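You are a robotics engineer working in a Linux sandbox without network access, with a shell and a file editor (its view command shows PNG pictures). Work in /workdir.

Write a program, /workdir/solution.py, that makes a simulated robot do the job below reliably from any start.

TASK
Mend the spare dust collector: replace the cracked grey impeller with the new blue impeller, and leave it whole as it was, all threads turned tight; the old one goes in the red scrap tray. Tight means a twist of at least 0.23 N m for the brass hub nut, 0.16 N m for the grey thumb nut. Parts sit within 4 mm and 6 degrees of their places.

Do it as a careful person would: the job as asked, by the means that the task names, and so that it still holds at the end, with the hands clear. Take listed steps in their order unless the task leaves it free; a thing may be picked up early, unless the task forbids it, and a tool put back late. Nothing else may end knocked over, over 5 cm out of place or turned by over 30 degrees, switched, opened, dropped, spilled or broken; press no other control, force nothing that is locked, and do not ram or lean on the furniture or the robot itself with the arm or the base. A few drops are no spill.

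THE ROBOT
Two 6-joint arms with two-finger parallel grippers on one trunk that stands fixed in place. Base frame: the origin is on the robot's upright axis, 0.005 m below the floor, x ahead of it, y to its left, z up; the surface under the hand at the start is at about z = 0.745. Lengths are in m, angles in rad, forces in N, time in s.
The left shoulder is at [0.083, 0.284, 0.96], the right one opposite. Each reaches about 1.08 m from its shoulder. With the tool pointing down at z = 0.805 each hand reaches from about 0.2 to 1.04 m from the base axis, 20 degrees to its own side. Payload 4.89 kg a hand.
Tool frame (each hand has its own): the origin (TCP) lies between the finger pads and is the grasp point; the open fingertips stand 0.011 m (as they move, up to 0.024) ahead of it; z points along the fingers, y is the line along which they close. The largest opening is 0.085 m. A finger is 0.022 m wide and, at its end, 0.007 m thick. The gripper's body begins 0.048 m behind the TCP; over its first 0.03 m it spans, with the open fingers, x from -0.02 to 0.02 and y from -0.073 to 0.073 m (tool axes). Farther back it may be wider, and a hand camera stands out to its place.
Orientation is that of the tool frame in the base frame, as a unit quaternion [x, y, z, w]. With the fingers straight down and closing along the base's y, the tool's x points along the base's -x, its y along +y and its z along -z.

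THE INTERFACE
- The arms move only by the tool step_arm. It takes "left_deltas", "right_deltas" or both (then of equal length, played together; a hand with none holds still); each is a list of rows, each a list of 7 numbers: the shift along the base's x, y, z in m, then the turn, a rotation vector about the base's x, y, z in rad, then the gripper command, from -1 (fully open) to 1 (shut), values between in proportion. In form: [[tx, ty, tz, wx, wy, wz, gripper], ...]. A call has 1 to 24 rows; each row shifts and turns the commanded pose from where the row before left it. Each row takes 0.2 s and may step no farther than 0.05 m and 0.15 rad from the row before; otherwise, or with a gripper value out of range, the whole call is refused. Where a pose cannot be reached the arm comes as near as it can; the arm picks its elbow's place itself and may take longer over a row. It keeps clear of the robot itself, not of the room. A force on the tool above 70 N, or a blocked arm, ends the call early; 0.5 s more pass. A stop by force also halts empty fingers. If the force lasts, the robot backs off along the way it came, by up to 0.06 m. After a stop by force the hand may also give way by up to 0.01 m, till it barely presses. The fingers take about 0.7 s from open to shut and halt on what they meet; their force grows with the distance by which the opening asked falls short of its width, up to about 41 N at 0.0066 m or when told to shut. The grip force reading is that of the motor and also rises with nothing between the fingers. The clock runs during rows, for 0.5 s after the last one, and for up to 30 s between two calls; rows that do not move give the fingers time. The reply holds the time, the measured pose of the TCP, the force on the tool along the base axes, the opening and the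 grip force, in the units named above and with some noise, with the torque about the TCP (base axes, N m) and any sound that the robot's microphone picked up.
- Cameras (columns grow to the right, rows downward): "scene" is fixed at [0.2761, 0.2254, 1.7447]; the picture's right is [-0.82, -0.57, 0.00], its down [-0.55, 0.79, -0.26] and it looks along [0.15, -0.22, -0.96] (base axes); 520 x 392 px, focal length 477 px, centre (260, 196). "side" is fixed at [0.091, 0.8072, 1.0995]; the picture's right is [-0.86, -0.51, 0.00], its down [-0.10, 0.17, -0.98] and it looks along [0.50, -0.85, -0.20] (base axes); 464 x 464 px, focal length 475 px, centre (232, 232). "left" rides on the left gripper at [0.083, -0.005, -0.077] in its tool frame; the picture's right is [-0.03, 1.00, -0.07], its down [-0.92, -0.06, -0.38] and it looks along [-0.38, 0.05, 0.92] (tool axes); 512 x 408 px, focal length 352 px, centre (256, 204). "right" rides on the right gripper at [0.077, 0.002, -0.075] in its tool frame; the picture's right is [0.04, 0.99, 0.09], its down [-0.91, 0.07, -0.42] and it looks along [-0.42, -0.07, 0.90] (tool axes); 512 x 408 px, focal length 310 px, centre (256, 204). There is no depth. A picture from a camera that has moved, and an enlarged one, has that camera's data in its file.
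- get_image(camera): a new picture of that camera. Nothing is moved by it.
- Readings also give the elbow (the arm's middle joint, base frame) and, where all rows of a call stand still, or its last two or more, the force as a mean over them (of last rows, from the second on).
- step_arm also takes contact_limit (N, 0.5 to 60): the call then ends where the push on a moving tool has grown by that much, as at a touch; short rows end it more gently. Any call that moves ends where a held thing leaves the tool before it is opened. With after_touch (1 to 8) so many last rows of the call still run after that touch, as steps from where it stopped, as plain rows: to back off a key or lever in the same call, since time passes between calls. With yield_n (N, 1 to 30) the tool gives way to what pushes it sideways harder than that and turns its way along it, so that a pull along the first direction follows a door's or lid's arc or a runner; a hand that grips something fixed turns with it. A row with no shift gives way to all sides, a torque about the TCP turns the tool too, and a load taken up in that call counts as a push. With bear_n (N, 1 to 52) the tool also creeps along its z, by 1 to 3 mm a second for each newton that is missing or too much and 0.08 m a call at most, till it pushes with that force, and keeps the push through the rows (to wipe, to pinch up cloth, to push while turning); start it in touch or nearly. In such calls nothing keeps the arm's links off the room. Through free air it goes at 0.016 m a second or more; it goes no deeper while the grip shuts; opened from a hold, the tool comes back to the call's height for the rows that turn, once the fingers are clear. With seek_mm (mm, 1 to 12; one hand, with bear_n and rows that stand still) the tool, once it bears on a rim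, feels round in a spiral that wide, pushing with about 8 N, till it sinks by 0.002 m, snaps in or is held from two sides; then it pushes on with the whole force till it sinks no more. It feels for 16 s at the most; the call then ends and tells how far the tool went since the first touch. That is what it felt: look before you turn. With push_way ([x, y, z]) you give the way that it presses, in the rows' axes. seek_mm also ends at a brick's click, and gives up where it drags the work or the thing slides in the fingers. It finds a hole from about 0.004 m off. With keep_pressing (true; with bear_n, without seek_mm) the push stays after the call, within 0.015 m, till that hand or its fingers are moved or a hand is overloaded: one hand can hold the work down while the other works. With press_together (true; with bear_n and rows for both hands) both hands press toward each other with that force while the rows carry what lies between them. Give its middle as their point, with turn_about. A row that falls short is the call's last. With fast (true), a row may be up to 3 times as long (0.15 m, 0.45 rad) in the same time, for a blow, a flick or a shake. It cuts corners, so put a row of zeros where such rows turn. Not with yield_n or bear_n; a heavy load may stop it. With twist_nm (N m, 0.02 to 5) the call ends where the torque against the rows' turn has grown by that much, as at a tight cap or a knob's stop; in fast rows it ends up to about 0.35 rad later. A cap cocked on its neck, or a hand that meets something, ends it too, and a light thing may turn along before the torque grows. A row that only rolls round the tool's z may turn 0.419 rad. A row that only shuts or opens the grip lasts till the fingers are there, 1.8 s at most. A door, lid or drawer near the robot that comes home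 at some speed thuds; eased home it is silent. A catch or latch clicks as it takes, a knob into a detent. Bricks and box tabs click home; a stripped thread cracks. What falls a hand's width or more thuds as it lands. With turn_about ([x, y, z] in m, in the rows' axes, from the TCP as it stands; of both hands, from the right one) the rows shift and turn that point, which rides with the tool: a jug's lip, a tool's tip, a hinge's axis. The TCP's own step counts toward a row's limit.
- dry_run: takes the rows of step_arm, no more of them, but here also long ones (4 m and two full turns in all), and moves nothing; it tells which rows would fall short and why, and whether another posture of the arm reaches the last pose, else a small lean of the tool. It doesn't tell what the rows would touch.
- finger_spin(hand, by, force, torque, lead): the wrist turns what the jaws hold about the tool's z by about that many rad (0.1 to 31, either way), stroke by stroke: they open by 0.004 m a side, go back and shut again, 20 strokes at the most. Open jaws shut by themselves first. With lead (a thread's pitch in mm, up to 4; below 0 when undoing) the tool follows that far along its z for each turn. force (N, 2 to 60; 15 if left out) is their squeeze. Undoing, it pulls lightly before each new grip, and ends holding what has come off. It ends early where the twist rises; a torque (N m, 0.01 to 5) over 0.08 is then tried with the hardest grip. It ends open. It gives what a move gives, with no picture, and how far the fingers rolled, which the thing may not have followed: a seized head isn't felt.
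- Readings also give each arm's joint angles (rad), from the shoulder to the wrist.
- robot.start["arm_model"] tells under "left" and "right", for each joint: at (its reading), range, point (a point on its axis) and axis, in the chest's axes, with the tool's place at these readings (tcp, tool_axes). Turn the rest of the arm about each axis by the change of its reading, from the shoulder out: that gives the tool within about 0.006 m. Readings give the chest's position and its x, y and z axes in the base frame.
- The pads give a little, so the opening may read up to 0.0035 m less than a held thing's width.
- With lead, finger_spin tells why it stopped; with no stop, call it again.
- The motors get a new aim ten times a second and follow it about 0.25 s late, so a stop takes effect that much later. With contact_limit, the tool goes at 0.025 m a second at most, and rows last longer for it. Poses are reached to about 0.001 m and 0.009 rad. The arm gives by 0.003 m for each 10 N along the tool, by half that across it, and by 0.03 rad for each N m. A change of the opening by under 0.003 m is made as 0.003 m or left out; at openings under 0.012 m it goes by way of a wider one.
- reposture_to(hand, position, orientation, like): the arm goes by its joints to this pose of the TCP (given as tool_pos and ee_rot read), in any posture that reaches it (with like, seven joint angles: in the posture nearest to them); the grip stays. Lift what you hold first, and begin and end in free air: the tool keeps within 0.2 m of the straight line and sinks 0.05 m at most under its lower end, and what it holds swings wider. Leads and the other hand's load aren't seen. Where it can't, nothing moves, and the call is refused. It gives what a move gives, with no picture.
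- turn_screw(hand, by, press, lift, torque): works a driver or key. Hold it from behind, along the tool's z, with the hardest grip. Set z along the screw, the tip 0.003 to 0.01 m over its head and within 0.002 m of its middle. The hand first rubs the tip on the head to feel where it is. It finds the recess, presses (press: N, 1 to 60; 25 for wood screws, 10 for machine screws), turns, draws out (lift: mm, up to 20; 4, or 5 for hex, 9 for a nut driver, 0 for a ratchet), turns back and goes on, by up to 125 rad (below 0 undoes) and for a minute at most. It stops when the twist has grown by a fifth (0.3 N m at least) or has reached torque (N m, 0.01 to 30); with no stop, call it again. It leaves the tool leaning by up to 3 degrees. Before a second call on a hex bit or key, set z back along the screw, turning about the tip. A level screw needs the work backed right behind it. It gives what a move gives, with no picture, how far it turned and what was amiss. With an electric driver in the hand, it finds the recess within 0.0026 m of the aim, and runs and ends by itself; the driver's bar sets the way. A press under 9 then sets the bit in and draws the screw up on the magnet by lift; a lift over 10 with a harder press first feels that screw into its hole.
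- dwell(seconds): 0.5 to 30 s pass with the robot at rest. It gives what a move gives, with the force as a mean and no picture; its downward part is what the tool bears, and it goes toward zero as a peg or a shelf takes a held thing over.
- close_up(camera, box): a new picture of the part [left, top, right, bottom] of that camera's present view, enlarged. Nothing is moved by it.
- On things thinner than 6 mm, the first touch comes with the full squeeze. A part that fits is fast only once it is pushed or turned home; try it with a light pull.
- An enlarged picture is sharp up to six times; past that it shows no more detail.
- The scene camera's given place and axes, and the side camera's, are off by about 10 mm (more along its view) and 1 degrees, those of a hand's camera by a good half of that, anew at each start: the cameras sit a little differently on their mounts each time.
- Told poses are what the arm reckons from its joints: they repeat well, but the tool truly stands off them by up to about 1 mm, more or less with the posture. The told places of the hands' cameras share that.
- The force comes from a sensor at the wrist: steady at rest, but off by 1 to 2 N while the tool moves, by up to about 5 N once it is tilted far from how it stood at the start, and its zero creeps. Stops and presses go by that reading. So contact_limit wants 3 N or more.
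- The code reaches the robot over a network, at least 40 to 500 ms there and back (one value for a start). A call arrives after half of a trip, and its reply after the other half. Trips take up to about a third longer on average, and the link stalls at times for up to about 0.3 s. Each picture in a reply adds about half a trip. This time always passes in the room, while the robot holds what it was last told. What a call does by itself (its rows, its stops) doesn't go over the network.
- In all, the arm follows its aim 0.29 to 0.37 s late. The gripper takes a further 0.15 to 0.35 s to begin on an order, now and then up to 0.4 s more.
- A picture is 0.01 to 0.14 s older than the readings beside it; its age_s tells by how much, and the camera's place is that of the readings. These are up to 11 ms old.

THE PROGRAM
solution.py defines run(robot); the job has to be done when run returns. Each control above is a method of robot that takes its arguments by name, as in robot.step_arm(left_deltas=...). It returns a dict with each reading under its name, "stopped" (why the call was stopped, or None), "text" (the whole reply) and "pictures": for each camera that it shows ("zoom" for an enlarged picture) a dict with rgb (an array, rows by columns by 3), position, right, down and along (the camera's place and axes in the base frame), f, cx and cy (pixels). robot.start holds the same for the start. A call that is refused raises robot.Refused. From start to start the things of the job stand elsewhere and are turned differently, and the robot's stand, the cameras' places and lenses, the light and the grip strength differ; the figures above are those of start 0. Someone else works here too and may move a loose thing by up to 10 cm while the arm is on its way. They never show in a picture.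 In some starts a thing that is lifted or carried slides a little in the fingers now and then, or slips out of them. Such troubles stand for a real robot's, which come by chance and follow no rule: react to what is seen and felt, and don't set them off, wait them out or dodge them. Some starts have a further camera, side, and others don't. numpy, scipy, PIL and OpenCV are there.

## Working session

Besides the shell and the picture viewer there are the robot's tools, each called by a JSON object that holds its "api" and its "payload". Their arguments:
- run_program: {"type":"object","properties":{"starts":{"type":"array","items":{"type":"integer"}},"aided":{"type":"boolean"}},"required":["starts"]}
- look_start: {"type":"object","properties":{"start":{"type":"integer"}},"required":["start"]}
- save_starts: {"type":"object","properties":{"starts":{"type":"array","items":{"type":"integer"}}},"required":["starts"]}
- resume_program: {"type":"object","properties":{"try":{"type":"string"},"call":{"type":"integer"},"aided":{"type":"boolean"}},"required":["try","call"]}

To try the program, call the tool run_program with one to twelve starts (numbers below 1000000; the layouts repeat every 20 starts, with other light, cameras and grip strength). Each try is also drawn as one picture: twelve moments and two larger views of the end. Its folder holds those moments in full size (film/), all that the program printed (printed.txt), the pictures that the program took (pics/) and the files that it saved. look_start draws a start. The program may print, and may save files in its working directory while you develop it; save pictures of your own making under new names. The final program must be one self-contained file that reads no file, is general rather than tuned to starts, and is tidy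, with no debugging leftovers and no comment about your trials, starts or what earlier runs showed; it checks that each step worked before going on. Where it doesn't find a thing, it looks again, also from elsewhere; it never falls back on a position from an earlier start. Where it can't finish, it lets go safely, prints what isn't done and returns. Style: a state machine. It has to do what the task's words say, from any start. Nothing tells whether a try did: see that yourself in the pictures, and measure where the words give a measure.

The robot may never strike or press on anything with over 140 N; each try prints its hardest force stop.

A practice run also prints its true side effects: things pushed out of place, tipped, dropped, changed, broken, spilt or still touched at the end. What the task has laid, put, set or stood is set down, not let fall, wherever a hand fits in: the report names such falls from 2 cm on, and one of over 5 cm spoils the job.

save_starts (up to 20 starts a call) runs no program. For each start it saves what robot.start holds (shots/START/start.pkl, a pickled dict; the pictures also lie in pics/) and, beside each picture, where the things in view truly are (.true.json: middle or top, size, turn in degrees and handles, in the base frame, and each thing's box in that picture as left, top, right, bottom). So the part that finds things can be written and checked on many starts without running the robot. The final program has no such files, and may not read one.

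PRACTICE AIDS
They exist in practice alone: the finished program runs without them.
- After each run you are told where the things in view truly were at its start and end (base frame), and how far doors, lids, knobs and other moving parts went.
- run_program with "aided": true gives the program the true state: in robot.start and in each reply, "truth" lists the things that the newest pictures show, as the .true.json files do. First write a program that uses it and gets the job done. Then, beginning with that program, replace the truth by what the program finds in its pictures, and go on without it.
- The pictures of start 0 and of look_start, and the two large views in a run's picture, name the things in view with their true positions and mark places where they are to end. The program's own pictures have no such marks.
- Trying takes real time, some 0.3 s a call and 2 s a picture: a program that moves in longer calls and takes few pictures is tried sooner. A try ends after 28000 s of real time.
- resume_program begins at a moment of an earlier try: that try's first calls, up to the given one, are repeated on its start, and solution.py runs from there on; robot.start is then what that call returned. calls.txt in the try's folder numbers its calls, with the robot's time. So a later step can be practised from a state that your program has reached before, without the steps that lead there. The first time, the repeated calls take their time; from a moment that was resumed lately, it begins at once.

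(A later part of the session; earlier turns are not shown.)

```bash
cd /workdir && cat src/3_arm.py src/4_table.py src/5_job.py
```

```text
# --------------------------------------------------------------------------- arm

DOWN = np.diag([-1.0, 1.0, -1.0])
WIDE_OPEN, SHUT = 0.085, 0.0
ROWS_PER_CALL = 24
WRIST_RANGE = 2.9
TOUCH = 3.0

HAND_OUTLINE = MM * np.array(
    grid((-12, 12), (-25, 0, 25), -24) + grid((-20, 20), (-65, -40, 40, 65), 20)
    + grid((-110, -80, -50), (-40, 0, 40), 50) + list(ring(60, 110, 10)))


class Arm:
    """One arm with its gripper and camera.

    Its poses have their origin at the TCP and z up along the hand; the fingers close
    along y and the camera sits toward -x.
    """

    def __init__(self, robot, side):
        self.robot, self.side = robot, side
        self.sign = 1 if side == "left" else -1
        self.shoulder = np.array([0.06, 0.42 * self.sign])
        self.reply = robot.start
        self.aim, self.opening = self.pose, WIDE_OPEN
        self.mount, self.calibrated = np.zeros(6), False

    def read(self, name):
        return np.array(self.reply[f"{self.side}_{name}"])

    @property
    def pose(self):
        axes = Rotation.from_quat(self.read("ee_rot")).as_matrix()
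        return Pose(self.read("tool_pos"), axes @ DOWN)

    @property
    def gap(self):
        return float(self.read("finger_gap"))

    def reaches(self, point, margin=0.0):
        return 0.24 + margin < flat_distance(point, self.shoulder) < 0.905 - margin

    def within_reach(self, point):
        way = point[:2] - self.shoulder
        return np.array([*self.shoulder + unit(way) * np.clip(np.hypot(*way), 0.28, 0.86), point[2]])

    def heading(self, point):
        x, y = point[:2] - self.shoulder
        return np.arctan2(y, x) + self.sign * np.arcsin(min(1, 0.135 / np.hypot(x, y)))

    def wrist(self, pose):
        return wrap(pose.yaw - self.heading(pose.p))

    def with_wrist(self, point, angle):
        return Pose(point, yaw=self.heading(point) + angle)

    def outline(self, pose):
        """Points on the underside of the hand and of the wrist's housing."""
        housing = MM * (np.vstack([ring(60, 180, 8), 180 * UP]) + (-100, -127 * self.sign, 0))
        return np.vstack([pose.apply(HAND_OUTLINE), self.with_wrist(pose.p, 0).apply(housing)])

    def path(self, start, goal, stride=0.045, swing=0.14):
        """Poses from start to goal, turning the way that the wrist's range allows."""
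        spin = self.wrist(goal) + self.heading(goal.p) - self.wrist(start) - self.heading(start.p)
        tip = turn_vector(goal.R @ (turn(spin * UP) @ start.R).T)
        count = int(np.ceil(max(1, np.linalg.norm(goal.p - start.p) / stride,
                                (abs(spin) + np.linalg.norm(tip)) / swing)))
        return [Pose(start.p + t * (goal.p - start.p), turn(t * tip) @ turn(t * spin * UP) @ start.R)
                for t in np.linspace(0, 1, count + 1)]

    def row(self, shift=(0, 0, 0), rotation=(0, 0, 0)):
        return [float(value) for value in (*shift, *rotation, 1 - 2 * self.opening / WIDE_OPEN)]

    def play(self, rows, **limits):
        """Send the rows; tell whether something stopped them."""
        for first in range(0, len(rows), ROWS_PER_CALL):
            batch = rows[first:first + ROWS_PER_CALL]
            self.reply = self.robot.step_arm(**{f"{self.side}_deltas": batch}, **limits)
            if self.reply["stopped"]:
                self.aim = self.pose
                return True
            for row in batch:
                self.aim = Pose(self.aim.p + row[:3], turn(row[3:6]) @ self.aim.R)
        return False

    def glide(self, goal, stride, pause=0, **limits):
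        poses = self.path(self.aim, goal, stride)
        rows = [self.row(b.p - a.p, turn_vector(b.R @ a.R.T)) for a, b in zip(poses, poses[1:])]
        return self.play(rows + pause * [self.row()], **limits)

    def move(self, goal, stride=0.045, pause=0):
        if self.glide(goal, stride, pause):
            raise Setback(f"the {self.side} arm was stopped: {self.reply['stopped']}")

    def feel(self, goal, force=TOUCH, stride=0.004):
        """Go slowly toward goal; tell whether the hand met something."""
        return self.glide(goal, stride, contact_limit=force)

    def settle(self, goal, tolerance=0.3 * MM, lever=0.0):
        self.move(goal)
        self.correct(tolerance, lever)

    def correct(self, tolerance, lever=0.0):
        """Nudge the hand until points within lever of the TCP stand where they are meant to."""
        goal = self.aim
        for leniency in np.linspace(1, 2, 7):
            shift, tip = self.pose.p - goal.p, turn_vector(self.pose.R @ goal.R.T)
            aside = np.hypot(*shift[:2]) + lever * abs(tip[2]) / 2
            if max(aside / tolerance, abs(shift[2]) / (0.8 * MM)) < leniency:
                return
            self.aim = Pose(goal.p + 0.7 * shift, turn(0.7 * tip) @ goal.R)
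            self.move(goal)

    def grip(self, opening):
        if opening != self.opening:
            self.opening = opening
            self.play([self.row()])

    def roll(self, angle, rise=0.0, swing=0.41, pause=0, **limits):
        """Turn about the hand's own axis; tell whether something stopped it."""
        count = max(1, int(np.ceil(abs(angle) / swing)))
        row = self.row(rise / count * UP, angle / count * self.aim.R[:, 2])
        return self.play(count * [row] + pause * [self.row()], **limits)

    def roll_to(self, wrist):
        angle = wrist - self.wrist(self.aim)
        if abs(angle) > 0.3 and self.roll(angle):
            raise Setback(f"the {self.side} wrist was stopped: {self.reply['stopped']}")

    def twist(self, samples):
        """The mean torque with which the hand turns its load clockwise."""
        torques = [self.read("ft_torque")[2]]
        for _ in range(samples - 1):
            self.reply = self.robot.dwell(seconds=0.5)
            torques.append(self.read("ft_torque")[2])
        return float(np.mean(torques))

    def look(self):
        view = View(self.robot.get_image(camera=self.side)["pictures"][self.side], self.mount)
        view.blockers = [Thing("fingers", finger_shape(self.gap), self.pose @ Pose(R=DOWN), 1.0)]
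        return view# --------------------------------------------------------------------------- table

class Table:
    """Where the table is bare, and how high other things on it may stand."""

    LOW, HIGH, CELL = np.array([-0.1, -0.9]), np.array([1.3, 1.1]), 0.01
    TALLEST = 0.3

    def __init__(self, z):
        self.z = z
        self.cells = plane_grid(self.LOW, self.HIGH, self.CELL, z)
        self.bare = np.zeros(self.cells.shape[:2], bool)
        self.clutter = np.full(self.bare.shape, self.TALLEST)

    def distances(self, point):
        return np.linalg.norm(self.cells[..., :2] - point[:2], axis=-1)

    def index(self, points):
        cells = np.round((np.asarray(points)[..., :2] - self.LOW) / self.CELL).astype(int)
        return tuple(np.moveaxis(cells.clip(0, np.array(self.bare.shape) - 1), -1, 0))

    def wood_colour(self, views, middle):
        """Tint and brightness of the warm colour that prevails on the table around middle."""
        near = self.cells[self.distances(middle) < 0.35]
        rgb = np.vstack([view.sample(near)[view.contains(near)] for view in views])
        red, blue = chroma(rgb)
        tints = red + 1j * blue
        alike = np.abs(tints - tints[~has_colour(rgb, "red")][::40, None]) < 0.07
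        usual = alike[(alike @ (red - blue)).argmax()]
        return tints[usual].mean(), np.median(rgb[usual, 1])

    @staticmethod
    def wood_in(view, tint, brightness):
        picture = cv2.GaussianBlur(view.rgb, (0, 0), 1.2)
        red, blue = chroma(picture)
        change = (red + 1j * blue - tint) * abs(tint) / tint
        wood = ((np.abs(change.imag) < 0.04 + 0.06 * abs(tint))
                & (change.real > -0.38 * abs(tint)) & (change.real < 0.7 * abs(tint))
                & (picture[..., 1] > 0.45 * brightness))
        return ndimage.binary_erosion(cv2.medianBlur(wood.astype(np.uint8), 5), iterations=2)

    def chart(self, views, things):
        """Clear the space along every line of sight that ends on bare table."""
        middle = things[0].pose.p
        colour = self.wood_colour(views, middle)
        for view in views:
            wood = self.wood_in(view, *colour)
            for height in np.arange(0, self.TALLEST, 0.02):
                points = self.cells + height * UP
                pixels = view.project(points).round().clip(0, view.size - 1).astype(int)
                clear = view.contains(points) & wood[pixels[..., 1], pixels[..., 0]]
                self.clutter[clear] = np.minimum(self.clutter[clear], height)
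        for thing in things:
            self.clutter[thing.covers(self.cells, 0.02)] = 0
        patches, _ = ndimage.label(ndimage.binary_opening(self.clutter == 0))
        self.bare = patches == patches[self.index(middle)]
        corners = cv2.convexHull(np.argwhere(self.bare)[:, ::-1].astype(np.int32))
        top = cv2.fillConvexPoly(np.zeros(self.bare.shape, np.uint8), corners, 1)
        top = ndimage.binary_erosion(top, iterations=3)
        self.clutter[(top.cumsum(0) == 0) & top.any(0)] = 0

    def relief(self, things, spared=()):
        """The height to stay above at each cell; clutter next to spared points is left out."""
        heights = self.z + self.clutter
        for point in spared:
            heights[self.distances(point) < 0.16] = self.z
        for thing in things:
            heights = np.maximum(heights, thing.top * thing.covers(self.cells, self.CELL / 2))
        return ndimage.maximum_filter(heights, 3)

    def depth(self, points, relief):
        """How deep each point lies in the relief."""
        return relief[self.index(points)] - points[..., 2]

    def free_spots(self, part, yaw, things, near):
        """Places where the part can lie on bare table apart from the things, nearest first."""
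        free = self.bare.copy()
        for thing in things:
            free &= ~thing.covers(self.cells, 0.015)
        patch = plane_grid((-0.17, -0.17), (0.175, 0.175), self.CELL, 0)
        footprint = Thing(part.name, part.shape, Pose(yaw=yaw), part.scale).covers(
            patch, 0.035 if part.round else 0.02)
        free = ndimage.binary_erosion(free, footprint)
        order = np.argsort(self.distances(near)[free])
        return [Pose(point, yaw=yaw) for point in self.cells[free][order]]


# --------------------------------------------------------------------------- workbench

class Workbench:
    """What is known of the things on the table, and the moves that find and handle them."""

    def __init__(self, robot):
        self.robot = robot
        self.arms = [Arm(robot, "left"), Arm(robot, "right")]
        self.table = Table(NOMINAL_TABLE_Z)
        self.case, self.tray = Thing("case", CASE), Thing("scrap tray", TRAY)
        self.thumb_nuts = [
            Part(f"{which} thumb nut", THUMB_NUT, (x, 94.3), STUD_TOP, (0, 3.2, 0), 22.2, 11, 0.16)
            for which, x in (("first", -STUD_X), ("second", STUD_X))]
        self.grille = Part("grille", GRILLE, (0, 74.2), STUD_TOP, (PAD_Y, 22, 0), 29, 20)
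        self.filter = Part("filter", FILTER, (0, 74), 78, (0, 8, np.pi / 2), 9.3, 4.7)
        self.guard = Part("fan guard", GUARD, (0, 65.6), STUD_TOP, (0, 1.2, np.pi / 2), 9.3, 9)
        self.hub_nut = Part("hub nut", HUB_NUT, (0, 43.3), SHAFT_TOP, (0, 3.2, np.pi / 4), 22, 11, 0.23)
        self.old_impeller, self.new_impeller = [
            Part(name, shape, (0, 23), SHAFT_TOP, (0, 11.5, np.pi / 4), 31.7, 11)
            for name, shape in (("cracked impeller", OLD_IMPELLER), ("blue impeller", NEW_IMPELLER))]
        self.covers = [*self.thumb_nuts, self.grille, self.filter, self.guard, self.hub_nut]
        self.parts = [*self.covers, self.old_impeller, self.new_impeller]
        self.load, self.in_hand = None, None

    # ---- where things are

    def others(self, *excepted):
        return [thing for thing in (self.case, self.tray, *self.parts)
                if thing.pose is not None and thing not in excepted]

    def seat(self, part):
        return self.case.pose @ part.seat

    def is_seated(self, part):
        if part.pose is None or part is self.load:
            return False
        error = self.seat(part).inverse() @ part.nearest_twin(part.pose, self.case.pose.yaw)
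        return (np.hypot(*error.p[:2]) < 2.5 * MM and abs(error.p[2]) < 2 * MM and error.tilt < 0.04
                and (part.round or abs(error.yaw) < 0.06))

    def is_on_thread(self, part):
        error = part.pose.p - self.seat(part).p
        return part.torque and np.hypot(*error[:2]) < 4 * MM and -3 * MM < error[2] < part.guided

    def resting_heights(self, thing):
        """The heights at which the thing can lie, each with what bears it (None: the table)."""
        heights = [(self.table.z, None)]
        if thing in self.parts:
            rises = np.linspace(0, THREAD_LENGTH, 3 if thing.torque else 1)
            heights += [(self.seat(thing).p[2] + rise, self.case) for rise in rises]
            if thing.round and self.tray.pose is not None:
                heights.append((self.table.z + TRAY_FLOOR, self.tray))
        return heights

    def bearer_at(self, point):
        return next((thing for thing in (self.case, self.tray)
                     if thing.pose is not None and thing.covers(point)), None)

    # ---- moving

    def outline(self, hand):
        points = self.arm.outline(hand)
        if self.load:
            rim = np.vstack([ring(self.load.radius * share, 0, 16) for share in (0.5, 1)])
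            points = np.vstack([points, (hand @ self.in_hand).apply(rim)])
        return points

    def clear_height(self, start, goal):
        """The lowest height at which hand and load pass over everything between two poses."""
        relief = self.table.relief(self.others(self.load), spared=(start.p, goal.p))
        poses = self.arm.path(start.at_height(0), goal.at_height(0), 0.015, 0.2)
        return self.table.depth(np.vstack([self.outline(pose) for pose in poses]), relief).max() + 0.015

    def cross(self, goal):
        """Go up, and across to above goal."""
        arm = self.arm
        if flat_distance(arm.aim.p, goal.p) > 0.012 or abs(wrap(arm.aim.yaw - goal.yaw)) > 0.2:
            z = max(self.clear_height(arm.aim, goal), min(arm.aim.p[2], goal.p[2]))
            if z > arm.aim.p[2] + MM:
                arm.move(arm.aim.at_height(z))
            if not self.load:
                arm.roll_to(arm.wrist(goal))
            if z > goal.p[2] + MM:
                arm.move(goal.at_height(z))

    def travel(self, goal):
        self.cross(goal)
        self.arm.move(goal, pause=1)

    def rest(self, arm):
        z = self.table.z + OVERVIEW
        arm.move(arm.aim.at_height(z))
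        arm.move(Pose([0.32, 0.68 * arm.sign, z]))

    def clash(self, hand, relief):
        return float(self.table.depth(self.arm.outline(hand), relief).clip(0, None).sum())

    def usual_yaw(self, part):
        """The hand's yaw for a part in the unit, with the camera on the robot's side."""
        return wrap(self.case.pose.yaw + part.grip.yaw, np.pi / 2 if part.round else np.pi)

    def roomiest(self, part, hands):
        """Of several poses of the hand at one place, the one that keeps clear best."""
        in_unit = self.case.covers(hands[0].p)
        relief = self.table.relief(self.others(part))
        return min(hands, key=lambda hand: (
            abs(self.arm.wrist(hand)) > WRIST_RANGE,
            (0 if in_unit else 50 * self.clash(hand, relief)) + abs(wrap(hand.yaw - self.usual_yaw(part)))))

    def grasp(self, part):
        """The hand's pose for gripping the part where it is."""
        return self.roomiest(part, [part.pose @ part.grip @ turned for turned in part.turns])

    def delivery(self, place):
        """The hand's pose that puts its load at place."""
        turns = self.load.turns if self.load.round else [Pose()]
        return self.roomiest(self.load, [place @ turned @ self.in_hand.inverse() for turned in turns])

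    def choose_spot(self, part, near, arms):
        """A free place on the table for the part, close to near and in reach of the arms."""
        things = self.others(part) + [Thing(other.name, other.shape, other.spot, other.scale)
                                      for other in self.parts if other.spot and other is not part]
        relief = self.table.relief(things)
        start = Pose(self.case.pose.p, yaw=self.usual_yaw(part))
        offers = []
        for spot in self.table.free_spots(part, self.case.pose.yaw, things, near)[::2]:
            hand = Pose((spot @ part.grip).p, start.R)
            if not all(arm.reaches(hand.p, 0.02) for arm in arms):
                continue
            cost = flat_distance(spot.p, near) + 10 * self.clash(hand, relief)
            offers.append((cost, spot, hand))
        if not offers:
            raise Hopeless(f"there is no room on the table for the {part.name}")
        offers = sorted(offers, key=lambda offer: offer[0])[:200:5]
        return min(offers, key=lambda offer: offer[0] + 2 * self.clear_height(start, offer[2]))[1]

    def spot_for(self, part):
        """The part's place on the table; a new one where something else has come to lie there."""
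        if part.spot:
            laid = Thing(part.name, part.shape, part.spot, part.scale)
            cells = self.table.cells[laid.covers(self.table.cells, 0.02)]
            if not any(thing.covers(cells).any() for thing in self.others(part)):
                return part.spot
        part.spot = self.choose_spot(part, self.case.pose.p, [self.arm])
        return part.spot

    # ---- looking

    def scene_view(self):
        return View(self.robot.get_image(camera="scene")["pictures"]["scene"], np.zeros(6))

    def look_from(self, hand):
        self.travel(Pose(self.arm.within_reach(hand.p), yaw=hand.yaw))
        if self.load:
            self.load.pose = self.arm.pose @ self.in_hand
        return self.arm.look()

    def overviews(self, around):
        """Views from high above a point and from places about it."""
        for offset in ((0, 0), (-0.22, 0), (-0.18, 0.3), (-0.18, -0.3), (0.05, 0.3), (0.05, -0.3)):
            yield self.look_from(Pose([*around[:2] + offset, self.table.z + OVERVIEW]))

    def sightings(self, thing, view, anywhere=True):
        """Where the thing may lie level in the view: at its believed place, or else anywhere."""
        others = self.others(thing)
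        found = []
        for z, bearer in self.resting_heights(thing):
            if thing.pose is not None and (thing not in self.parts
                                           or self.bearer_at(thing.pose.p) is bearer):
                start = thing.pose.levelled().at_height(z)
                found.append(fit(thing, [view], start, LYING, others, 4 * MM))
        if anywhere and not any(sighting.sure for sighting in found):
            for z, bearer in self.resting_heights(thing):
                found += [fit(thing, [view], start, LYING, others)
                          for start in candidates(thing, view, z)
                          if thing not in self.parts or self.bearer_at(start.p) is bearer]
        twins = [other for other in others if other.shape is thing.shape]
        return [sighting for sighting in found
                if sighting.good and not any(twin.covers(sighting.pose.p) for twin in twins)]

    def recognise(self, thing, *views, anywhere=True):
        """Update the thing's pose from the views; tell whether it shows there."""
        def merit(sighting):
            off_seat = flat_distance(sighting.pose.p, self.seat(thing).p) if thing in self.parts else 0
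            return sighting.score - 150 * off_seat * (off_seat < 0.01)

        found = [sighting for view in views for sighting in self.sightings(thing, view, anywhere)]
        if found:
            pose = max(found, key=merit).pose
            thing.pose = thing.nearest_twin(pose, (thing.pose or pose).yaw)
        return bool(found)

    def search(self, thing):
        """Look for the thing from high up, and last with the scene camera."""
        for view in self.overviews((thing.pose or self.case.pose).p):
            unit_shows = self.locate_unit(view)
            if unit_shows if thing is self.case else self.recognise(thing, view):
                return
        self.rest(self.arm)
        if not self.recognise(thing, self.scene_view()):
            raise Setback(f"the {thing.name} is nowhere to be seen")

    def locate(self, part):
        """Find the part and measure its pose from close above it."""
        for _ in range(4):
            if part.pose is not None:
                believed = part.pose
                view = self.look_from(self.grasp(part).shifted((0.075 if part.torque else 0.12) * UP))
                if self.case.covers(believed.p):
                    self.locate_unit(view)
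                if self.recognise(part, view):
                    if flat_distance(part.pose.p, believed.p) < 0.02:
                        return
                    continue
            self.search(part)
        raise Setback(f"the {part.name} cannot be made out")

    def locate_unit(self, view):
        """Update the case, and all that sits in it, from its upper plates; tell whether they show."""
        inside = [thing for thing in self.others(self.tray, self.load) if self.case.covers(thing.pose.p)]
        plate = next(filter(self.is_seated, (self.grille, self.guard)), self.case)
        sighting = fit(plate, [view], plate.pose, LYING, self.others(plate), 5 * MM)
        if not sighting.sure:
            top = next(filter(self.is_seated, (self.grille, self.filter)), plate)
            starts = [top.nearest_twin(start, top.pose.yaw)
                      for start in candidates(top, view, top.pose.p[2], top.pose.p, 0.13)]
            moved = best_fit(top, [view], starts, LYING, self.others(*inside))
            if moved and moved.score > sighting.score + 0.15:
                plate, sighting = top, moved
        if sighting.good:
            motion = sighting.pose @ plate.pose.inverse()
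            for thing in inside:
                thing.pose = motion @ thing.pose
        return sighting.good

    def locate_load(self, view):
        """Measure how the load sits in the fingers: as it was gripped, lower, or tipped."""
        part, hand = self.load, self.arm.pose
        held = hand @ self.in_hand
        lower = [held.shifted(-slide * UP) for slide in MM * np.arange(0, 10, 3)]
        tipped = [hand @ Pose(R=turn([0, angle, 0])) @ hand.inverse() @ pose
                  for pose in lower[:3] for angle in (-0.24, -0.12, 0, 0.12, 0.24)]
        guesses = [(lower, SLID_NUT)] if part.torque else [([held], LYING), (lower, LEVEL), (tipped, ANY_POSE)]
        best = None
        for starts, spread in guesses:
            if not best or best.score < 0.88:
                sighting = best_fit(part, [view], starts, spread)
                if sighting and (not best or sighting.score > best.score + 0.12):
                    best = sighting
        if not best:
            raise Setback(f"the {part.name} has shifted in the fingers")
        part.pose = Pose(best.pose.p, hand.R) if part.torque else best.pose
        self.in_hand = hand.inverse() @ part.pose

    def sight_all_round(self, thing):
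        """Views of a thing from six sides, and where each of them shows it."""
        views, sightings = [], []
        size = 0.5 + thing.radius / 0.25
        for wrist, aside, height in ((0, 0, 0.27), (0, 0.08, 0.23), (0, -0.08, 0.23),
                                     (-1.7, 0, 0.16), (1.7, 0, 0.16), (0, 0, 0.13)):
            above = self.arm.with_wrist(thing.pose.p + (thing.height + height * size) * UP, wrist)
            view = self.look_from(above @ Pose([0, aside * size, 0]))
            sighting = rough_fit(thing, view)
            if sighting:
                sighting = sighting._replace(pose=thing.nearest_twin(sighting.pose, thing.pose.yaw))
                thing.pose = sighting.pose.levelled().at_height(thing.pose.p[2])
                views.append(view)
                sightings.append(sighting)
        if len(views) < 5:
            raise Setback(f"the hand camera does not make out the {thing.name}")
        return views, sightings

    def adopt_calibration(self, thing, result):
        if result.support < 0.75:
            raise Setback(f"the views of the {thing.name} do not agree")
        thing.pose, self.arm.mount, self.arm.calibrated = result.pose, result.mount, True

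    # ---- handling

    def reach_for(self, part):
        """Bring the open fingers around the part, with a last look on the way down."""
        arm = self.arm
        arm.grip(part.opening)
        believed = part.pose
        view = self.look_from(self.grasp(part).shifted(0.05 * UP))
        if not self.recognise(part, view, anywhere=False) or flat_distance(believed.p, part.pose.p) > 0.003:
            raise Setback(f"the {part.name} is no longer where it was")
        hand = self.grasp(part)
        entry = part.top - (hand.p[2] - 0.024) + 4 * MM
        arm.settle(hand @ Pose(entry * UP), 0.6 * MM)
        if arm.feel(hand) and arm.pose.p[2] > hand.p[2] + 2.5 * MM:
            raise Setback(f"the fingers met something above the {part.name}")
        if part.round:
            arm.settle(hand.at_height(max(hand.p[2], arm.aim.p[2])), 0.45 * MM)

    def close_on(self, part):
        self.arm.grip(SHUT)
        if not part.fills(self.arm.gap):
            raise Setback(f"the fingers did not close on the {part.name}")

    def take(self, part):
        self.load, self.in_hand = part, self.arm.pose.inverse() @ part.pose

    def let_go(self):
        self.load.pose = self.arm.pose @ self.in_hand
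        self.arm.grip(self.load.opening)
        self.load = None

    def load_height(self):
        return (self.arm.pose @ self.in_hand).p[2]
```

```bash
cd /workdir && cat src/6_states.py src/dev.py; cat ld.py show.py ds.py tw.py seg.sh sb.sh build.sh ed.py
```

```text
# --------------------------------------------------------------------------- the job

Step = namedtuple("Step", "goal part")
TAKE_OFF, SCRAP, FIT = "take off", "scrap", "fit"


class Repair(Workbench):
    """The state machine: each state is a method that returns the next one."""

    def __init__(self, robot):
        super().__init__(robot)
        self.steps = ([Step(TAKE_OFF, part) for part in self.covers]
                      + [Step(SCRAP, self.old_impeller), Step(FIT, self.new_impeller)]
                      + [Step(FIT, part) for part in reversed(self.covers)])
        self.tries = Counter()
        self.resume = self.survey
        self.views = []
        self.place = None

    @property
    def step(self):
        return self.steps[0]

    @property
    def part(self):
        return self.step.part

    def run(self):
        state = self.survey
        while state:
            try:
                state = state()
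            except (Setback, self.robot.Refused) as trouble:
                print(f"Setback: {trouble}")
                state = self.recover
            except Hopeless as trouble:
                print(f"Giving up: {trouble}")
                state = self.give_up

    def count_try(self, what, limit):
        self.tries[self.step, what] += 1
        if self.tries[self.step, what] > limit:
            raise Hopeless(f"too many tries to {self.step.goal} the {self.part.name}")

    # ---- getting to know the table

    def survey(self):
        """Find the unit with the scene camera, or else with a hand's camera."""
        for arm in self.arms:
            self.rest(arm)
        z = NOMINAL_TABLE_Z + self.grille.seat.p[2]
        for view in itertools.chain([self.scene_view()], self.overviews(np.array([0.6, 0.1]))):
            sighting = best_fit(self.grille, [view], candidates(self.grille, view, z), LEVEL, reach=6 * MM)
            if sighting:
                self.grille.pose = sighting.pose.at_height(z)
                self.arms.sort(key=lambda arm: flat_distance(arm.shoulder, self.grille.pose.p))
                self.rest(self.arm)
                return self.measure_unit
        raise Setback("the dust collector is nowhere to be seen")

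    def measure_unit(self):
        """Calibrate the hand camera on the grille, and take the grille's height by touch."""
        arm, grille = self.arm, self.grille
        arm.grip(WIDE_OPEN)
        self.views, sightings = self.sight_all_round(grille)
        rough = calibrate(grille, self.views, sightings, 0.02)
        self.adopt_calibration(grille, rough)
        grille.scale = rough.scale
        arm.grip(0.02)
        reach = grille.height + fingertip_reach(arm.gap)
        touch = Pose(grille.pose.apply([0, 0.015, reach]), yaw=arm.aim.yaw)
        arm.move(touch.shifted(0.015 * UP))
        if not arm.feel(touch.shifted(-0.015 * UP), stride=2 * MM):
            raise Setback("the fingers did not find the grille")
        grille.pose = grille.pose.at_height(arm.pose.p[2] - reach)
        arm.move(touch.shifted(0.08 * UP))
        result = calibrate(grille, self.views, sightings, 0.3 * MM)
        self.adopt_calibration(grille, result)
        for thing in (self.case, *self.parts):
            thing.scale = result.scale
        self.case.pose = grille.pose @ grille.seat.inverse()
        for part in (*self.covers, self.old_impeller):
            part.pose = self.seat(part)
        self.table = Table(self.case.pose.p[2])
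        return self.chart_table

    def chart_table(self):
        """Find the tray, the blue impeller, and a free place for each part that comes off."""
        self.arm.grip(WIDE_OPEN)
        views, scene = list(self.overviews(self.case.pose.p)), self.scene_view()
        for view in [*views, scene]:
            if self.tray.pose is None:
                self.tray.pose, self.tray.scale = find_tray(view, self.table.z) or (None, 1.0)
        if self.tray.pose is None or not (self.recognise(self.new_impeller, *views)
                                          or self.recognise(self.new_impeller, scene)):
            raise Setback("the tray or the blue impeller is nowhere to be seen")
        for view in self.views:
            view.remount(self.arm.mount)
        self.table.chart(views + self.views, self.others())
        for part in sorted(self.covers, key=lambda part: -part.radius):
            part.spot = self.choose_spot(part, self.case.pose.p, [self.arm])
        self.resume = self.inspect
        return self.inspect

    # ---- one step after the other

    def inspect(self):
        """Look at the present step's part: the step is done, or the part says what to do."""
        goal, part = self.step
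        self.count_try("inspect", 9)
        self.arm.grip(part.opening)
        self.locate(part)
        if self.is_done():
            self.steps.pop(0)
            if not self.steps:
                return self.retreat
            self.use(self.arms[0])
            return self.inspect
        if self.is_on_thread(part):
            self.reach_for(part)
            return self.screw_down if goal == FIT else self.unscrew
        return self.pick_up

    def is_done(self):
        goal, part = self.step
        if goal == FIT:
            return self.is_seated(part) and (part.tight or not part.torque)
        if goal == SCRAP:
            return self.tray.covers(part.pose.p, -0.04) and part.pose.p[2] < self.table.z + 0.012
        return self.bearer_at(part.pose.p) is None and part.pose.p[2] < self.table.z + 3 * MM

    def use(self, arm):
        if arm is not self.arm:
            self.rest(self.arm)
            self.arm = arm

    def pick_up(self):
        """Grip the part with an arm that can take it on, and lift it off its guide."""
        goal, part = self.step
        self.place = (self.spot_for(part) if goal == TAKE_OFF
                      else self.tray.pose if goal == SCRAP else self.seat(part))
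        deliver = {TAKE_OFF: self.lay_down, SCRAP: self.scrap, FIT: self.line_up}[goal]
        able = [arm for arm in self.arms if arm.reaches((part.pose @ part.grip).p)]
        if not able:
            raise Hopeless(f"the {part.name} is out of reach")
        direct = [arm for arm in able if arm.reaches((self.place @ part.grip).p)]
        if not direct:
            self.place, deliver = self.choose_spot(part, part.pose.p, self.arms), self.lay_down
        if (direct or able)[0] is not self.arm:
            self.use((direct or able)[0])
            if not self.arm.calibrated:
                self.adopt_calibration(part, calibrate(part, *self.sight_all_round(part), 0.3 * MM))
            return self.inspect
        self.reach_for(part)
        self.close_on(part)
        self.take(part)
        gripped = self.arm.aim
        rise = 6 * MM + part.guided * self.case.covers(part.pose.p)
        if self.arm.feel(gripped.shifted(rise * UP), force=7) and part.fills(self.arm.gap):
            self.arm.feel(gripped, force=7)
            self.let_go()
            raise Setback(f"the {part.name} sticks")
        return deliver

    def lay_down(self):
        """Set the load down at the chosen place, by touch."""
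        part, arm = self.load, self.arm
        self.check_grip()
        hand = self.delivery(self.place)
        self.cross(hand)
        touched = (arm.feel(hand.shifted(0.012 * UP), force=5, stride=5 * MM)
                   or arm.feel(hand.shifted(-8 * MM * UP), stride=3 * MM))
        self.check_grip()
        if not touched or self.load_height() > self.place.p[2] + 9 * MM:
            self.table.bare &= self.table.distances(self.place.p) > 0.03
            part.spot = None
            raise Setback(f"the {part.name} did not come to rest where it should")
        self.let_go()
        return self.inspect

    def scrap(self):
        """See that the tray is still there, and lay the load into its middle."""
        for _ in range(3):
            believed = self.tray.pose
            view = self.look_from(self.delivery(believed).shifted(0.11 * UP))
            if not self.recognise(self.tray, view):
                self.search(self.tray)
            elif flat_distance(believed.p, self.tray.pose.p) < 0.02:
                break
        if not self.arm.reaches(self.tray.pose.p):
            raise Setback("the tray is out of this arm's reach")
        self.place = self.tray.pose.shifted(TRAY_FLOOR * UP)
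        return self.lay_down

    def line_up(self):
        """Bring the load over the unit, and measure where both of them are."""
        part = self.load
        self.check_grip()
        for _ in range(3):
            believed = self.seat(part)
            hand = self.delivery(believed.at_height(self.case.top + 0.02))
            aside = self.case.pose.R @ (0, -0.11, 0.04) if part is self.grille else np.zeros(3)
            view = self.look_from(hand.shifted(aside))
            self.locate_load(view)
            if not (self.locate_unit(view) or self.locate_unit(self.look_from(hand @ Pose([0.09, 0, 0.05])))):
                self.search(self.case)
            elif flat_distance(believed.p, self.seat(part).p) < 0.02:
                self.travel(self.delivery(self.seat(part).at_height(self.case.top + 0.015)))
                return self.insert
        raise Setback("the unit cannot be made out")

    def insert(self):
        """Lower the load onto its guide; feel around where it catches."""
        part, arm = self.load, self.arm
        end = self.seat(part).shifted(THREAD_LENGTH * bool(part.torque) * UP)
        above = self.seat(part).shifted((part.guided + 4 * MM) * UP)
        for offset in MM * np.vstack([(0, 0, 0), (0, 0, 0), ring(1.2, 0, 5), ring(2.3, 0, 7)]):
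            arm.settle(self.delivery(above).shifted(offset), lever=0 if part.round else 0.075)
            touched = arm.feel(arm.aim.shifted(end.p - above.p - 4 * MM * UP), stride=3 * MM)
            self.check_grip()
            if not touched:
                raise Setback(f"the {part.name} met nothing at its seat")
            if self.load_height() > end.p[2] + 1.8 * MM:
                self.locate_load(arm.look())
            if self.load_height() < end.p[2] + 1.8 * MM:
                if part.torque:
                    part.pose = end
                    return self.screw_down
                self.let_go()
                return self.inspect
            arm.move(arm.aim.at_height(self.delivery(above).p[2]), stride=0.01)
        raise Setback(f"the {part.name} does not go onto its seat")

    def check_grip(self):
        if not self.load.fills(self.arm.gap):
            raise Setback(f"the {self.load.name} slipped out of the fingers")

    # ---- threads

    def wind_back(self, nut, wrist):
        """Open the fingers and turn the wrist to that angle, at the height of the nut."""
        arm = self.arm
        arm.grip(nut.opening)
        arm.roll(wrist - arm.wrist(arm.aim), (nut.pose @ nut.grip).p[2] - arm.aim.p[2])
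        arm.correct(0.8 * MM)

    def advance(self, nut, rise):
        """Reckon the nut to have gone so far up its thread; give its height over the seat."""
        seat_z = self.seat(nut).p[2]
        height = np.clip(nut.pose.p[2] + rise - seat_z, 0, THREAD_LENGTH)
        nut.pose = nut.pose.at_height(seat_z + height)
        return height

    def unscrew(self):
        """Turn the nut up its thread stroke by stroke, till a light pull lifts it."""
        nut, arm = self.part, self.arm
        for stroke in range(11):
            self.wind_back(nut, -WRIST_RANGE)
            self.close_on(nut)
            if stroke == 0:
                arm.move(arm.aim.shifted(-PRESS * UP))
                arm.roll(0.5, swing=0.1)
                arm.move(arm.aim.shifted(PRESS * UP))
            if arm.roll(WRIST_RANGE - arm.wrist(arm.aim), STROKE_RISE):
                raise Setback(f"the {nut.name} does not turn")
            if self.advance(nut, STROKE_RISE) > THREAD_LENGTH - 0.5 * MM:
                self.take(nut)
                if not arm.feel(arm.aim.shifted(7 * MM * UP), stride=2 * MM):
                    self.in_hand, self.place = Pose(self.in_hand.p * UP), self.spot_for(nut)
                    return self.lay_down
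                self.load = None
        raise Setback(f"the {nut.name} does not come off")

    def screw_down(self):
        """Turn the nut down its thread stroke by stroke, the last ones slowly, till it bears."""
        nut, arm = self.part, self.arm
        for _ in range(10):
            if self.load:
                self.load = None
                arm.roll_to(WRIST_RANGE)
            else:
                self.wind_back(nut, WRIST_RANGE)
                self.close_on(nut)
            arm.move(arm.aim.shifted(-2 * MM * UP))
            if self.advance(nut, -STROKE_RISE) < 1.5 * MM:
                if arm.roll(-WRIST_RANGE - arm.wrist(arm.aim), -STROKE_RISE, swing=0.125, twist_nm=0.1):
                    return self.tighten
            elif arm.roll(-WRIST_RANGE - arm.wrist(arm.aim), -STROKE_RISE, twist_nm=0.15):
                arm.roll_to(WRIST_RANGE)
                raise Setback(f"the {nut.name} binds on its thread")
        raise Setback(f"the {nut.name} does not take its thread")

    def tighten(self):
        """Turn the nut in small steps, holding the unit down, till the twist is well over tight."""
        nut, arm = self.part, self.arm
        self.count_try("tighten", 6)
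        self.advance(nut, -THREAD_LENGTH)
        self.wind_back(nut, min(arm.wrist(arm.aim) + 1.5, WRIST_RANGE))
        zero = arm.twist(3)
        self.close_on(nut)
        arm.move(arm.aim.shifted(-PRESS * UP))
        twists = []
        while len(twists) < 18 and not nut.tight:
            arm.roll(-0.07, pause=2)
            twists.append(arm.twist(4) - zero)
            nut.tight = sum(twists[-3:]) / 3 > nut.torque + 0.13
            if len(twists) == 6 and np.abs(twists).max() < 0.05:
                break
        nut.tight |= np.mean(twists[-6:]) > nut.torque + 0.03
        print("twists", np.round(twists, 2))
        arm.move(arm.aim.at_height(arm.pose.p[2] + MM))
        arm.grip(nut.opening)
        return self.inspect if nut.tight else self.screw_down

    # ---- endings

    def recover(self):
        """Get the hand free; a part that is still held is laid on the table first."""
        self.count_try("recover", 6)
        arm, part = self.arm, self.load
        arm.aim = arm.pose
        if part and not part.fills(arm.gap):
            self.let_go()
        elif not part and arm.opening == SHUT:
            arm.grip(min(max(arm.gap + 0.008, self.part.opening), WIDE_OPEN))
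        arm.feel(arm.aim.shifted(0.04 * UP), force=8)
        if self.load:
            self.place = self.spot_for(part)
            return self.lay_down
        return self.resume

    def retreat(self):
        try:
            self.rest(self.arm)
        except (Setback, self.robot.Refused) as trouble:
            print(f"The hand could not withdraw: {trouble}")
        for goal, part in self.steps:
            print(f"Not done: {goal} the {part.name}")
        if not self.steps:
            print("The dust collector is mended.")

    def give_up(self):
        """Lower a part that is still held until it rests, and let go of it."""
        if self.load:
            self.arm.feel(self.arm.aim.at_height(self.table.z + 0.02))
            self.let_go()
        elif self.arm.opening == SHUT:
            self.arm.grip(self.part.opening)
        return self.retreat


def run(robot):
    Repair(robot).run()


# ---- dev harness
import sys, pickle, time, traceback, os
np.set_printoptions(precision=4, suppress=True, linewidth=200)
class Spy:
    def __init__(s, r):
        s.r = r; s.Refused = r.Refused; s.start = r.start; s.n = 0; s.t = 0; s.truth = {}
    def __getattr__(s, name):
        if name.startswith('__'): raise AttributeError(name)
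        def call(**kw):
            s.n += 1
            try: o = getattr(s.r, name)(**kw)
            except s.r.Refused as e:
                print('  #%d REFUSED' % s.n, name, e); raise
            s.t = o.get('t', s.t)
            if o.get('pictures'):
                for c, p in o['pictures'].items():
                    q = dict(p); q['rgb'] = cv2.imencode('.png', p['rgb'])[1]; q['truth'] = o.get('truth')
                    pickle.dump(q, open('p%04d.pkl' % s.n, 'wb')); p['n'] = s.n
                    print('  #%d pic %s' % (s.n, c))
                for t in o.get('truth') or []:
                    if 'centre' in t and any(k in t['name'] for k in ('case', 'nut', 'grille', 'filter', 'guard', 'impeller', 'tray')) and 'goal' not in t['name']:
                        key = (t['name'], tuple(t['centre']), t['yaw'], t['tilt'])
                        if key not in s.truth: s.truth[key] = 1; print('      T', t['name'], t['centre'], t['yaw'], t['tilt'], t['foot_top_z'])
            else:
                h = 'right' if 'right_deltas' in kw else 'left'
                rows = np.array(kw.get(h + '_deltas', [[0] * 7]))
                ex = ' | '.join(l for l in o['text'].split('\n') if not l.startswith(('left_', 'right_', 'chest', 't:')) and 'joints allow' not in l)
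                R = Pose(R=Rotation.from_quat(o[h + '_ee_rot']).as_matrix() @ DOWN)
                print('  #%d %.0f %s %s n%d d%s w%.2f' % (s.n, s.t, name[:4], h[0], len(rows), (rows[:, :3].sum(0) * 1e3).round(1).tolist(), rows[:, 5].sum()), {k: v for k, v in kw.items() if 'deltas' not in k} or '',
                      o[h + '_tool_pos'], 'y%.1f t%.1f' % (np.degrees(R.yaw), np.degrees(R.tilt)), 'F', o[h + '_ft_force'], 'T', o[h + '_ft_torque'], 'g', o[h + '_finger_gap'], o[h + '_gripper_force'], ex[:230])
            return o
        return call
_fit, _view = fit, View.__init__
def _vinit(self, picture, mount):
    _view(self, picture, mount); self.n = picture.get('n')
View.__init__ = _vinit
def fit(thing, views, start, spread=LYING, others=(), reach=3 * MM):
    s = _fit(thing, views, start, spread, others, reach)
    who = sys._getframe(1).f_code.co_name
    if s.score > 0.45 or who not in ('<listcomp>',):
        if not any(f.name == 'rough_fit' for f in traceback.extract_stack(limit=5)):
            print('    fit', thing.name, '#%s' % views[0].n, 'dof%d' % (spread > 0).sum(), s.pose.p, 'yaw %.1f tilt %.1f sc %.3f sup %.2f paint %.2f share %.2f' % (np.degrees(s.pose.yaw), np.degrees(s.pose.tilt), s.scale, s.support, s.paint, s.share), 'moved', ((s.pose.p - start.p) * 1e3).round(1))
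    return s
class _P(pickle.Pickler):
    def persistent_id(self, o):
        if isinstance(o, Spy): return 'robot'
        for k, v in globals().items():
            if v is o and isinstance(o, (Shape, type)) and getattr(o, '__module__', __name__) == __name__: return k
class _U(pickle.Unpickler):
    def persistent_load(self, k): return self.robot if k == 'robot' else globals()[k]
def _wrap_state(name):
    f = getattr(Repair, name)
    def g(self):
        r = self.robot
        print('STATE', name, '%s %s' % (self.step.goal, self.part.name) if self.steps else '', 't=%.0f call=%d cpu=%.0f' % (r.t, r.n, time.process_time()))
        if name not in ('survey', 'measure_unit', 'chart_table') and not getattr(r, 'offline', 0) == 1:
            d = {k: v for k, v in self.__dict__.items() if k not in ('views', 'resume')}
            d['table'] = (self.table.z, self.table.bare, self.table.clutter.astype(np.float16))
            with open('ck%04d_%s.pkl' % (r.n, name), 'wb') as fh: _P(fh).dump(d)
        return f(self)
    g.__name__ = name; setattr(Repair, name, g)
for _n, _f in list(vars(Repair).items()):
    if _n in 'survey measure_unit chart_table inspect pick_up lay_down scrap line_up insert unscrew screw_down tighten recover retreat give_up final_check right_up'.split(): _wrap_state(_n)
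def restore(robot, path):
    job = Repair.__new__(Repair); fresh = Repair(robot); job.__dict__.update(fresh.__dict__)
    u = _U(open(path, 'rb')); u.robot = robot; d = u.load()
    z, bare, clutter = d.pop('table'); job.__dict__.update(d); job.table = Table(z); job.table.bare = bare; job.table.clutter = clutter.astype(float)
    job.resume = job.inspect
    return job
_twist = Arm.twist
def _tw(self, samples):
    t = _twist(self, samples)
    if 'told' not in self.robot.__dict__: self.robot.told = 1; print(self.reply['text'], list(self.reply))
    if samples == 4 and 'truth' in self.robot.start:
        o = self.robot.r.get_image(camera=self.side); self.robot.n += 1
        print('  TW %.2f' % t, [(x['name'][-8:], x['yaw']) for x in o['truth'] if 'case' in x['name'] or 'nut' in x['name'] and 'goal' not in x['name'] and flat_distance(x['centre'], self.pose.p) < .01])
    return t
Arm.twist = _tw
RESUME = None
def run(robot):
    out = sys.stdout; sys.stdout = open('log.txt', 'w', buffering=1); spy = Spy(robot)
    try:
        if RESUME:
            import base64, zlib
            open('resume.pkl', 'wb').write(zlib.decompress(base64.b64decode(RESUME[2])))
            if 'left_tool_pos' not in spy.start: spy.start = robot.dwell(seconds=0.5)
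            job = restore(spy, 'resume.pkl'); spy.n = RESUME[0]; job.survey = getattr(job, RESUME[1])
        else: job = Repair(spy)
        job.run()
    except Exception: traceback.print_exc(file=sys.stdout); print('CRASH')
    sys.stdout.flush(); sys.stdout = out
    for l in open('log.txt'):
        if l.startswith(('Setback', 'Giving', 'CRASH', 'The ')): print(l[:110].rstrip())
"""load pictures of a dev run with finger masks and the calibrated mount"""
import re,glob,pickle,sys,time
import numpy as np
_src=open('/workdir/sol.py').read()+open('/workdir/src/dev.py').read()
exec(compile(_src,'/workdir/solution_dev','exec'))
fit_logged=fit; fit=_fit
import tr,mont
class Fake:
    Refused=KeyError; start=tr.start(0); n=0; t=0; offline=1
class Run:
    def __init__(s,d):
        s.d='/workdir/runs/'+d; s.pics={}; last={}; state=''; s.log=open(s.d+'/log.txt').read().split('\n'); cam='left'
        for l in s.log:
            if l.startswith('STATE'): state=l[6:l.index(' t=')]
            m=re.match(r'  #(\d+) \d+ \w+ (\w) .*?(\[[-\d., ]+\]) y(\S+) t\S+ F.* g (\S+) ',l)
            if m: last[m[2]]=(Pose(eval(m[3]),yaw=np.radians(float(m[4]))),float(m[5]))
            m=re.match(r'  #(\d+) pic (\w+)',l)
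            if m:
                if m[2]!='zoom': cam=m[2]
                s.pics[int(m[1])]=(m[2],state,last.get(cam[0]),cam)
        s.cks=sorted(glob.glob(s.d+'/ck*.pkl'))
        s.mounts={a.side:a.mount for a in s.job(99999).arms} if s.cks else {}
    def job(s,n):
        c=[c for c in s.cks if int(c.split('/ck')[1][:4])<=n] or s.cks[:1]
        return restore(Fake(),c[-1])
    def raw(s,n):
        p=pickle.load(open(s.d+'/p%04d.pkl'%n,'rb')); p['rgb']=cv2.imdecode(p['rgb'],1); p['n']=n; return p
    def view(s,n):
        p=s.raw(n); kind,state,hand,cam=s.pics[n]; v=View(p,s.mounts.get(cam,np.zeros(6))); v.truth=p['truth']
        if hand: v.hand=hand[0]; v.blockers=[Thing('f',finger_shape(hand[1]),hand[0]@Pose(R=DOWN),1)]
        return v
    def find(s,pat,kind=None): return [n for n,p in s.pics.items() if re.search(pat,p[1]) and kind in(None,p[0])]
def draw(v,things=(),others=(),k=1.0,label=None):
    im=cv2.resize(v.rgb[...,::-1].copy(),None,fx=k,fy=k,interpolation=2)
    for t in things:
        m=EdgeMatch(v,t,[o for o in others if o is not t],MM)
        if not m.count: continue
        for u,ok in zip(m.pixels,m.supported()): cv2.circle(im,tuple(int(x) for x in ((u+.5)*k-.5)*16),14,(0,255,0) if ok else (0,0,255),-1,cv2.LINE_AA,4)
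    cv2.putText(im,str(label or v.n),(3,14),0,.5,(0,255,255),1)
    return im
def sheet(ims,cols=4,W=400,H=318):
    ims=[cv2.resize(i,(W,H),interpolation=3) for i in ims]; ims+=[ims[0]*0]*(-len(ims)%cols)
    cv2.imwrite('/workdir/v/m.png',np.vstack([np.hstack(ims[i:i+cols]) for i in range(0,len(ims),cols)]))
def th(t,s): return Thing(t.name,t.shape,s.pose,s.scale)
def S(s): return 'None' if s is None else '%s yaw %.2f tilt %.1f sc %.3f sup %.2f paint %.2f share %.2f'%(s.pose.p,np.degrees(s.pose.yaw),np.degrees(s.pose.tilt),s.scale,s.support,s.paint,s.share)
from ld import *
r=Run(sys.argv[1]); ns=[int(a) for a in sys.argv[2:]]; c=min(4,len(ns)); sheet([draw(r.view(n)) for n in ns],c,400 if c>3 else 512,318 if c>3 else 408)
"""dataset: (run, n, part name, thing at refined truth pose, others) for all logged pictures"""
from ld import *
import os
NAMES={'grey thumb nut':THUMB_NUT,'brass hub nut':HUB_NUT,'padded grille':GRILLE,'pleated filter cassette':FILTER,'fan guard':GUARD,'blue impeller':NEW_IMPELLER,'cracked grey impeller':OLD_IMPELLER,'spare dust collector case':CASE}
def true_things(v,scale):
    out=[]
    for t in v.truth or []:
        if t['name'] in NAMES and 'centre' in t and t['tilt']<3:
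            y=np.radians(t['yaw']); p=np.array([*t['centre'][:2],t['foot_top_z'][0]])
            if 'impeller' in t['name']: p[:2]-=.0025*np.array([np.cos(y),np.sin(y)])
            out.append(Thing(t['name'],NAMES[t['name']],Pose(p,yaw=y),scale))
    return out
def runs(pat='01*'):
    for d in sorted(glob.glob('/workdir/runs/'+pat)):
        r=Run(os.path.basename(d))
        if r.cks: yield r
import sys,re,glob
for d in sorted(glob.glob('/workdir/runs/'+sys.argv[1])):
    on=0;k=0
    for l in open(d+'/log.txt'):
        if l.startswith('STATE'):
            if on: print(d[-2:],nm,'gf',gf,' '.join(o))
            on=l.startswith('STATE tighten'); o=[]; nm=l.split()[3] if on else ''
            k+=on; on=on and k<=int(sys.argv[2])
        m=re.search(r'F \[\S+, \S+, (\S+)\].* g \S+ (\S+)',l)
        if m: fz=float(m[1]); gf=m[2] if float(m[2])>5 else gf if 'gf' in dir() else 0
        m=re.match(r'  TW (\S+) (.*)',l)
        if m and on:
            a=eval(m[2]); c=[y for n,y in a if 'case' in n]; u=[y for n,y in a if 'nut' in n]
            if not o and c: c0=c[0]
            o.append('%s/%.0fN/c%.0f/n%.0f'%(m[1].replace('0.','.'),fz,(c0-c[0]+180)%360-180,(c[0]-u[0]+180)%360-180) if c and u else m[1])
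#!/bin/bash
# seg.sh run_dir first_call last_call [width]
awk -v a=$2 -v b=$3 '/^  #[0-9]+/{n=substr($1,2)+0} n>=a && n<=b' runs/$1/log.txt | sed -E "s/ step l / /; s/, /,/g; s/'contact_limit': /cl/; s/stopped in row ([0-9]+) \(left hand\): the force on the tool changed by as much as was asked.*/TOUCH \1/; s/; the commanded pose.*//" | cut -c1-${4:-210}
#!/bin/bash
# sb.sh run pattern before after [width]: log around first match
grep -m1 -B$3 -A$4 "$2" runs/$1/log.txt | sed -E "s/ step l / /; s/, /,/g; s/'contact_limit': /cl/; s/stopped in row ([0-9]+) \(left hand\): the force on the tool changed by as much as was asked.*/TOUCH \1/; s/; the commanded pose.*//; s/ sc [0-9.]+//; s/ +/ /g" | cut -c1-${5:-170}
#!/bin/bash
cd /workdir; cat src/[1-9]_*.py > sol.py; cp sol.py solution.py
if [ "$1" = dev ]; then cat src/dev.py >> solution.py; fi
python3 -m py_compile solution.py
import re
def rep(f,a,b,n=1):
    p='/workdir/src/'+f; s=open(p).read()
    assert s.count(a)>=1 and (n==0 or s.count(a)==n),(f,s.count(a),a[:60]); open(p,'w').write(s.replace(a,b))
def setdef(f,name,new):
    """replace a def (method or function) by new text"""
    p='/workdir/src/'+f; s=open(p).read()
    m=re.search(r'^( *)def %s\(.*?(?=\n+(?:\1 {0,0}\S|\S)|\Z)'%name,s,re.S|re.M); assert m,name
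    open(p,'w').write(s[:m.start()]+new.strip('\n')+s[m.end():] if new else s[:m.start()].rstrip('\n')+s[m.end():])
```

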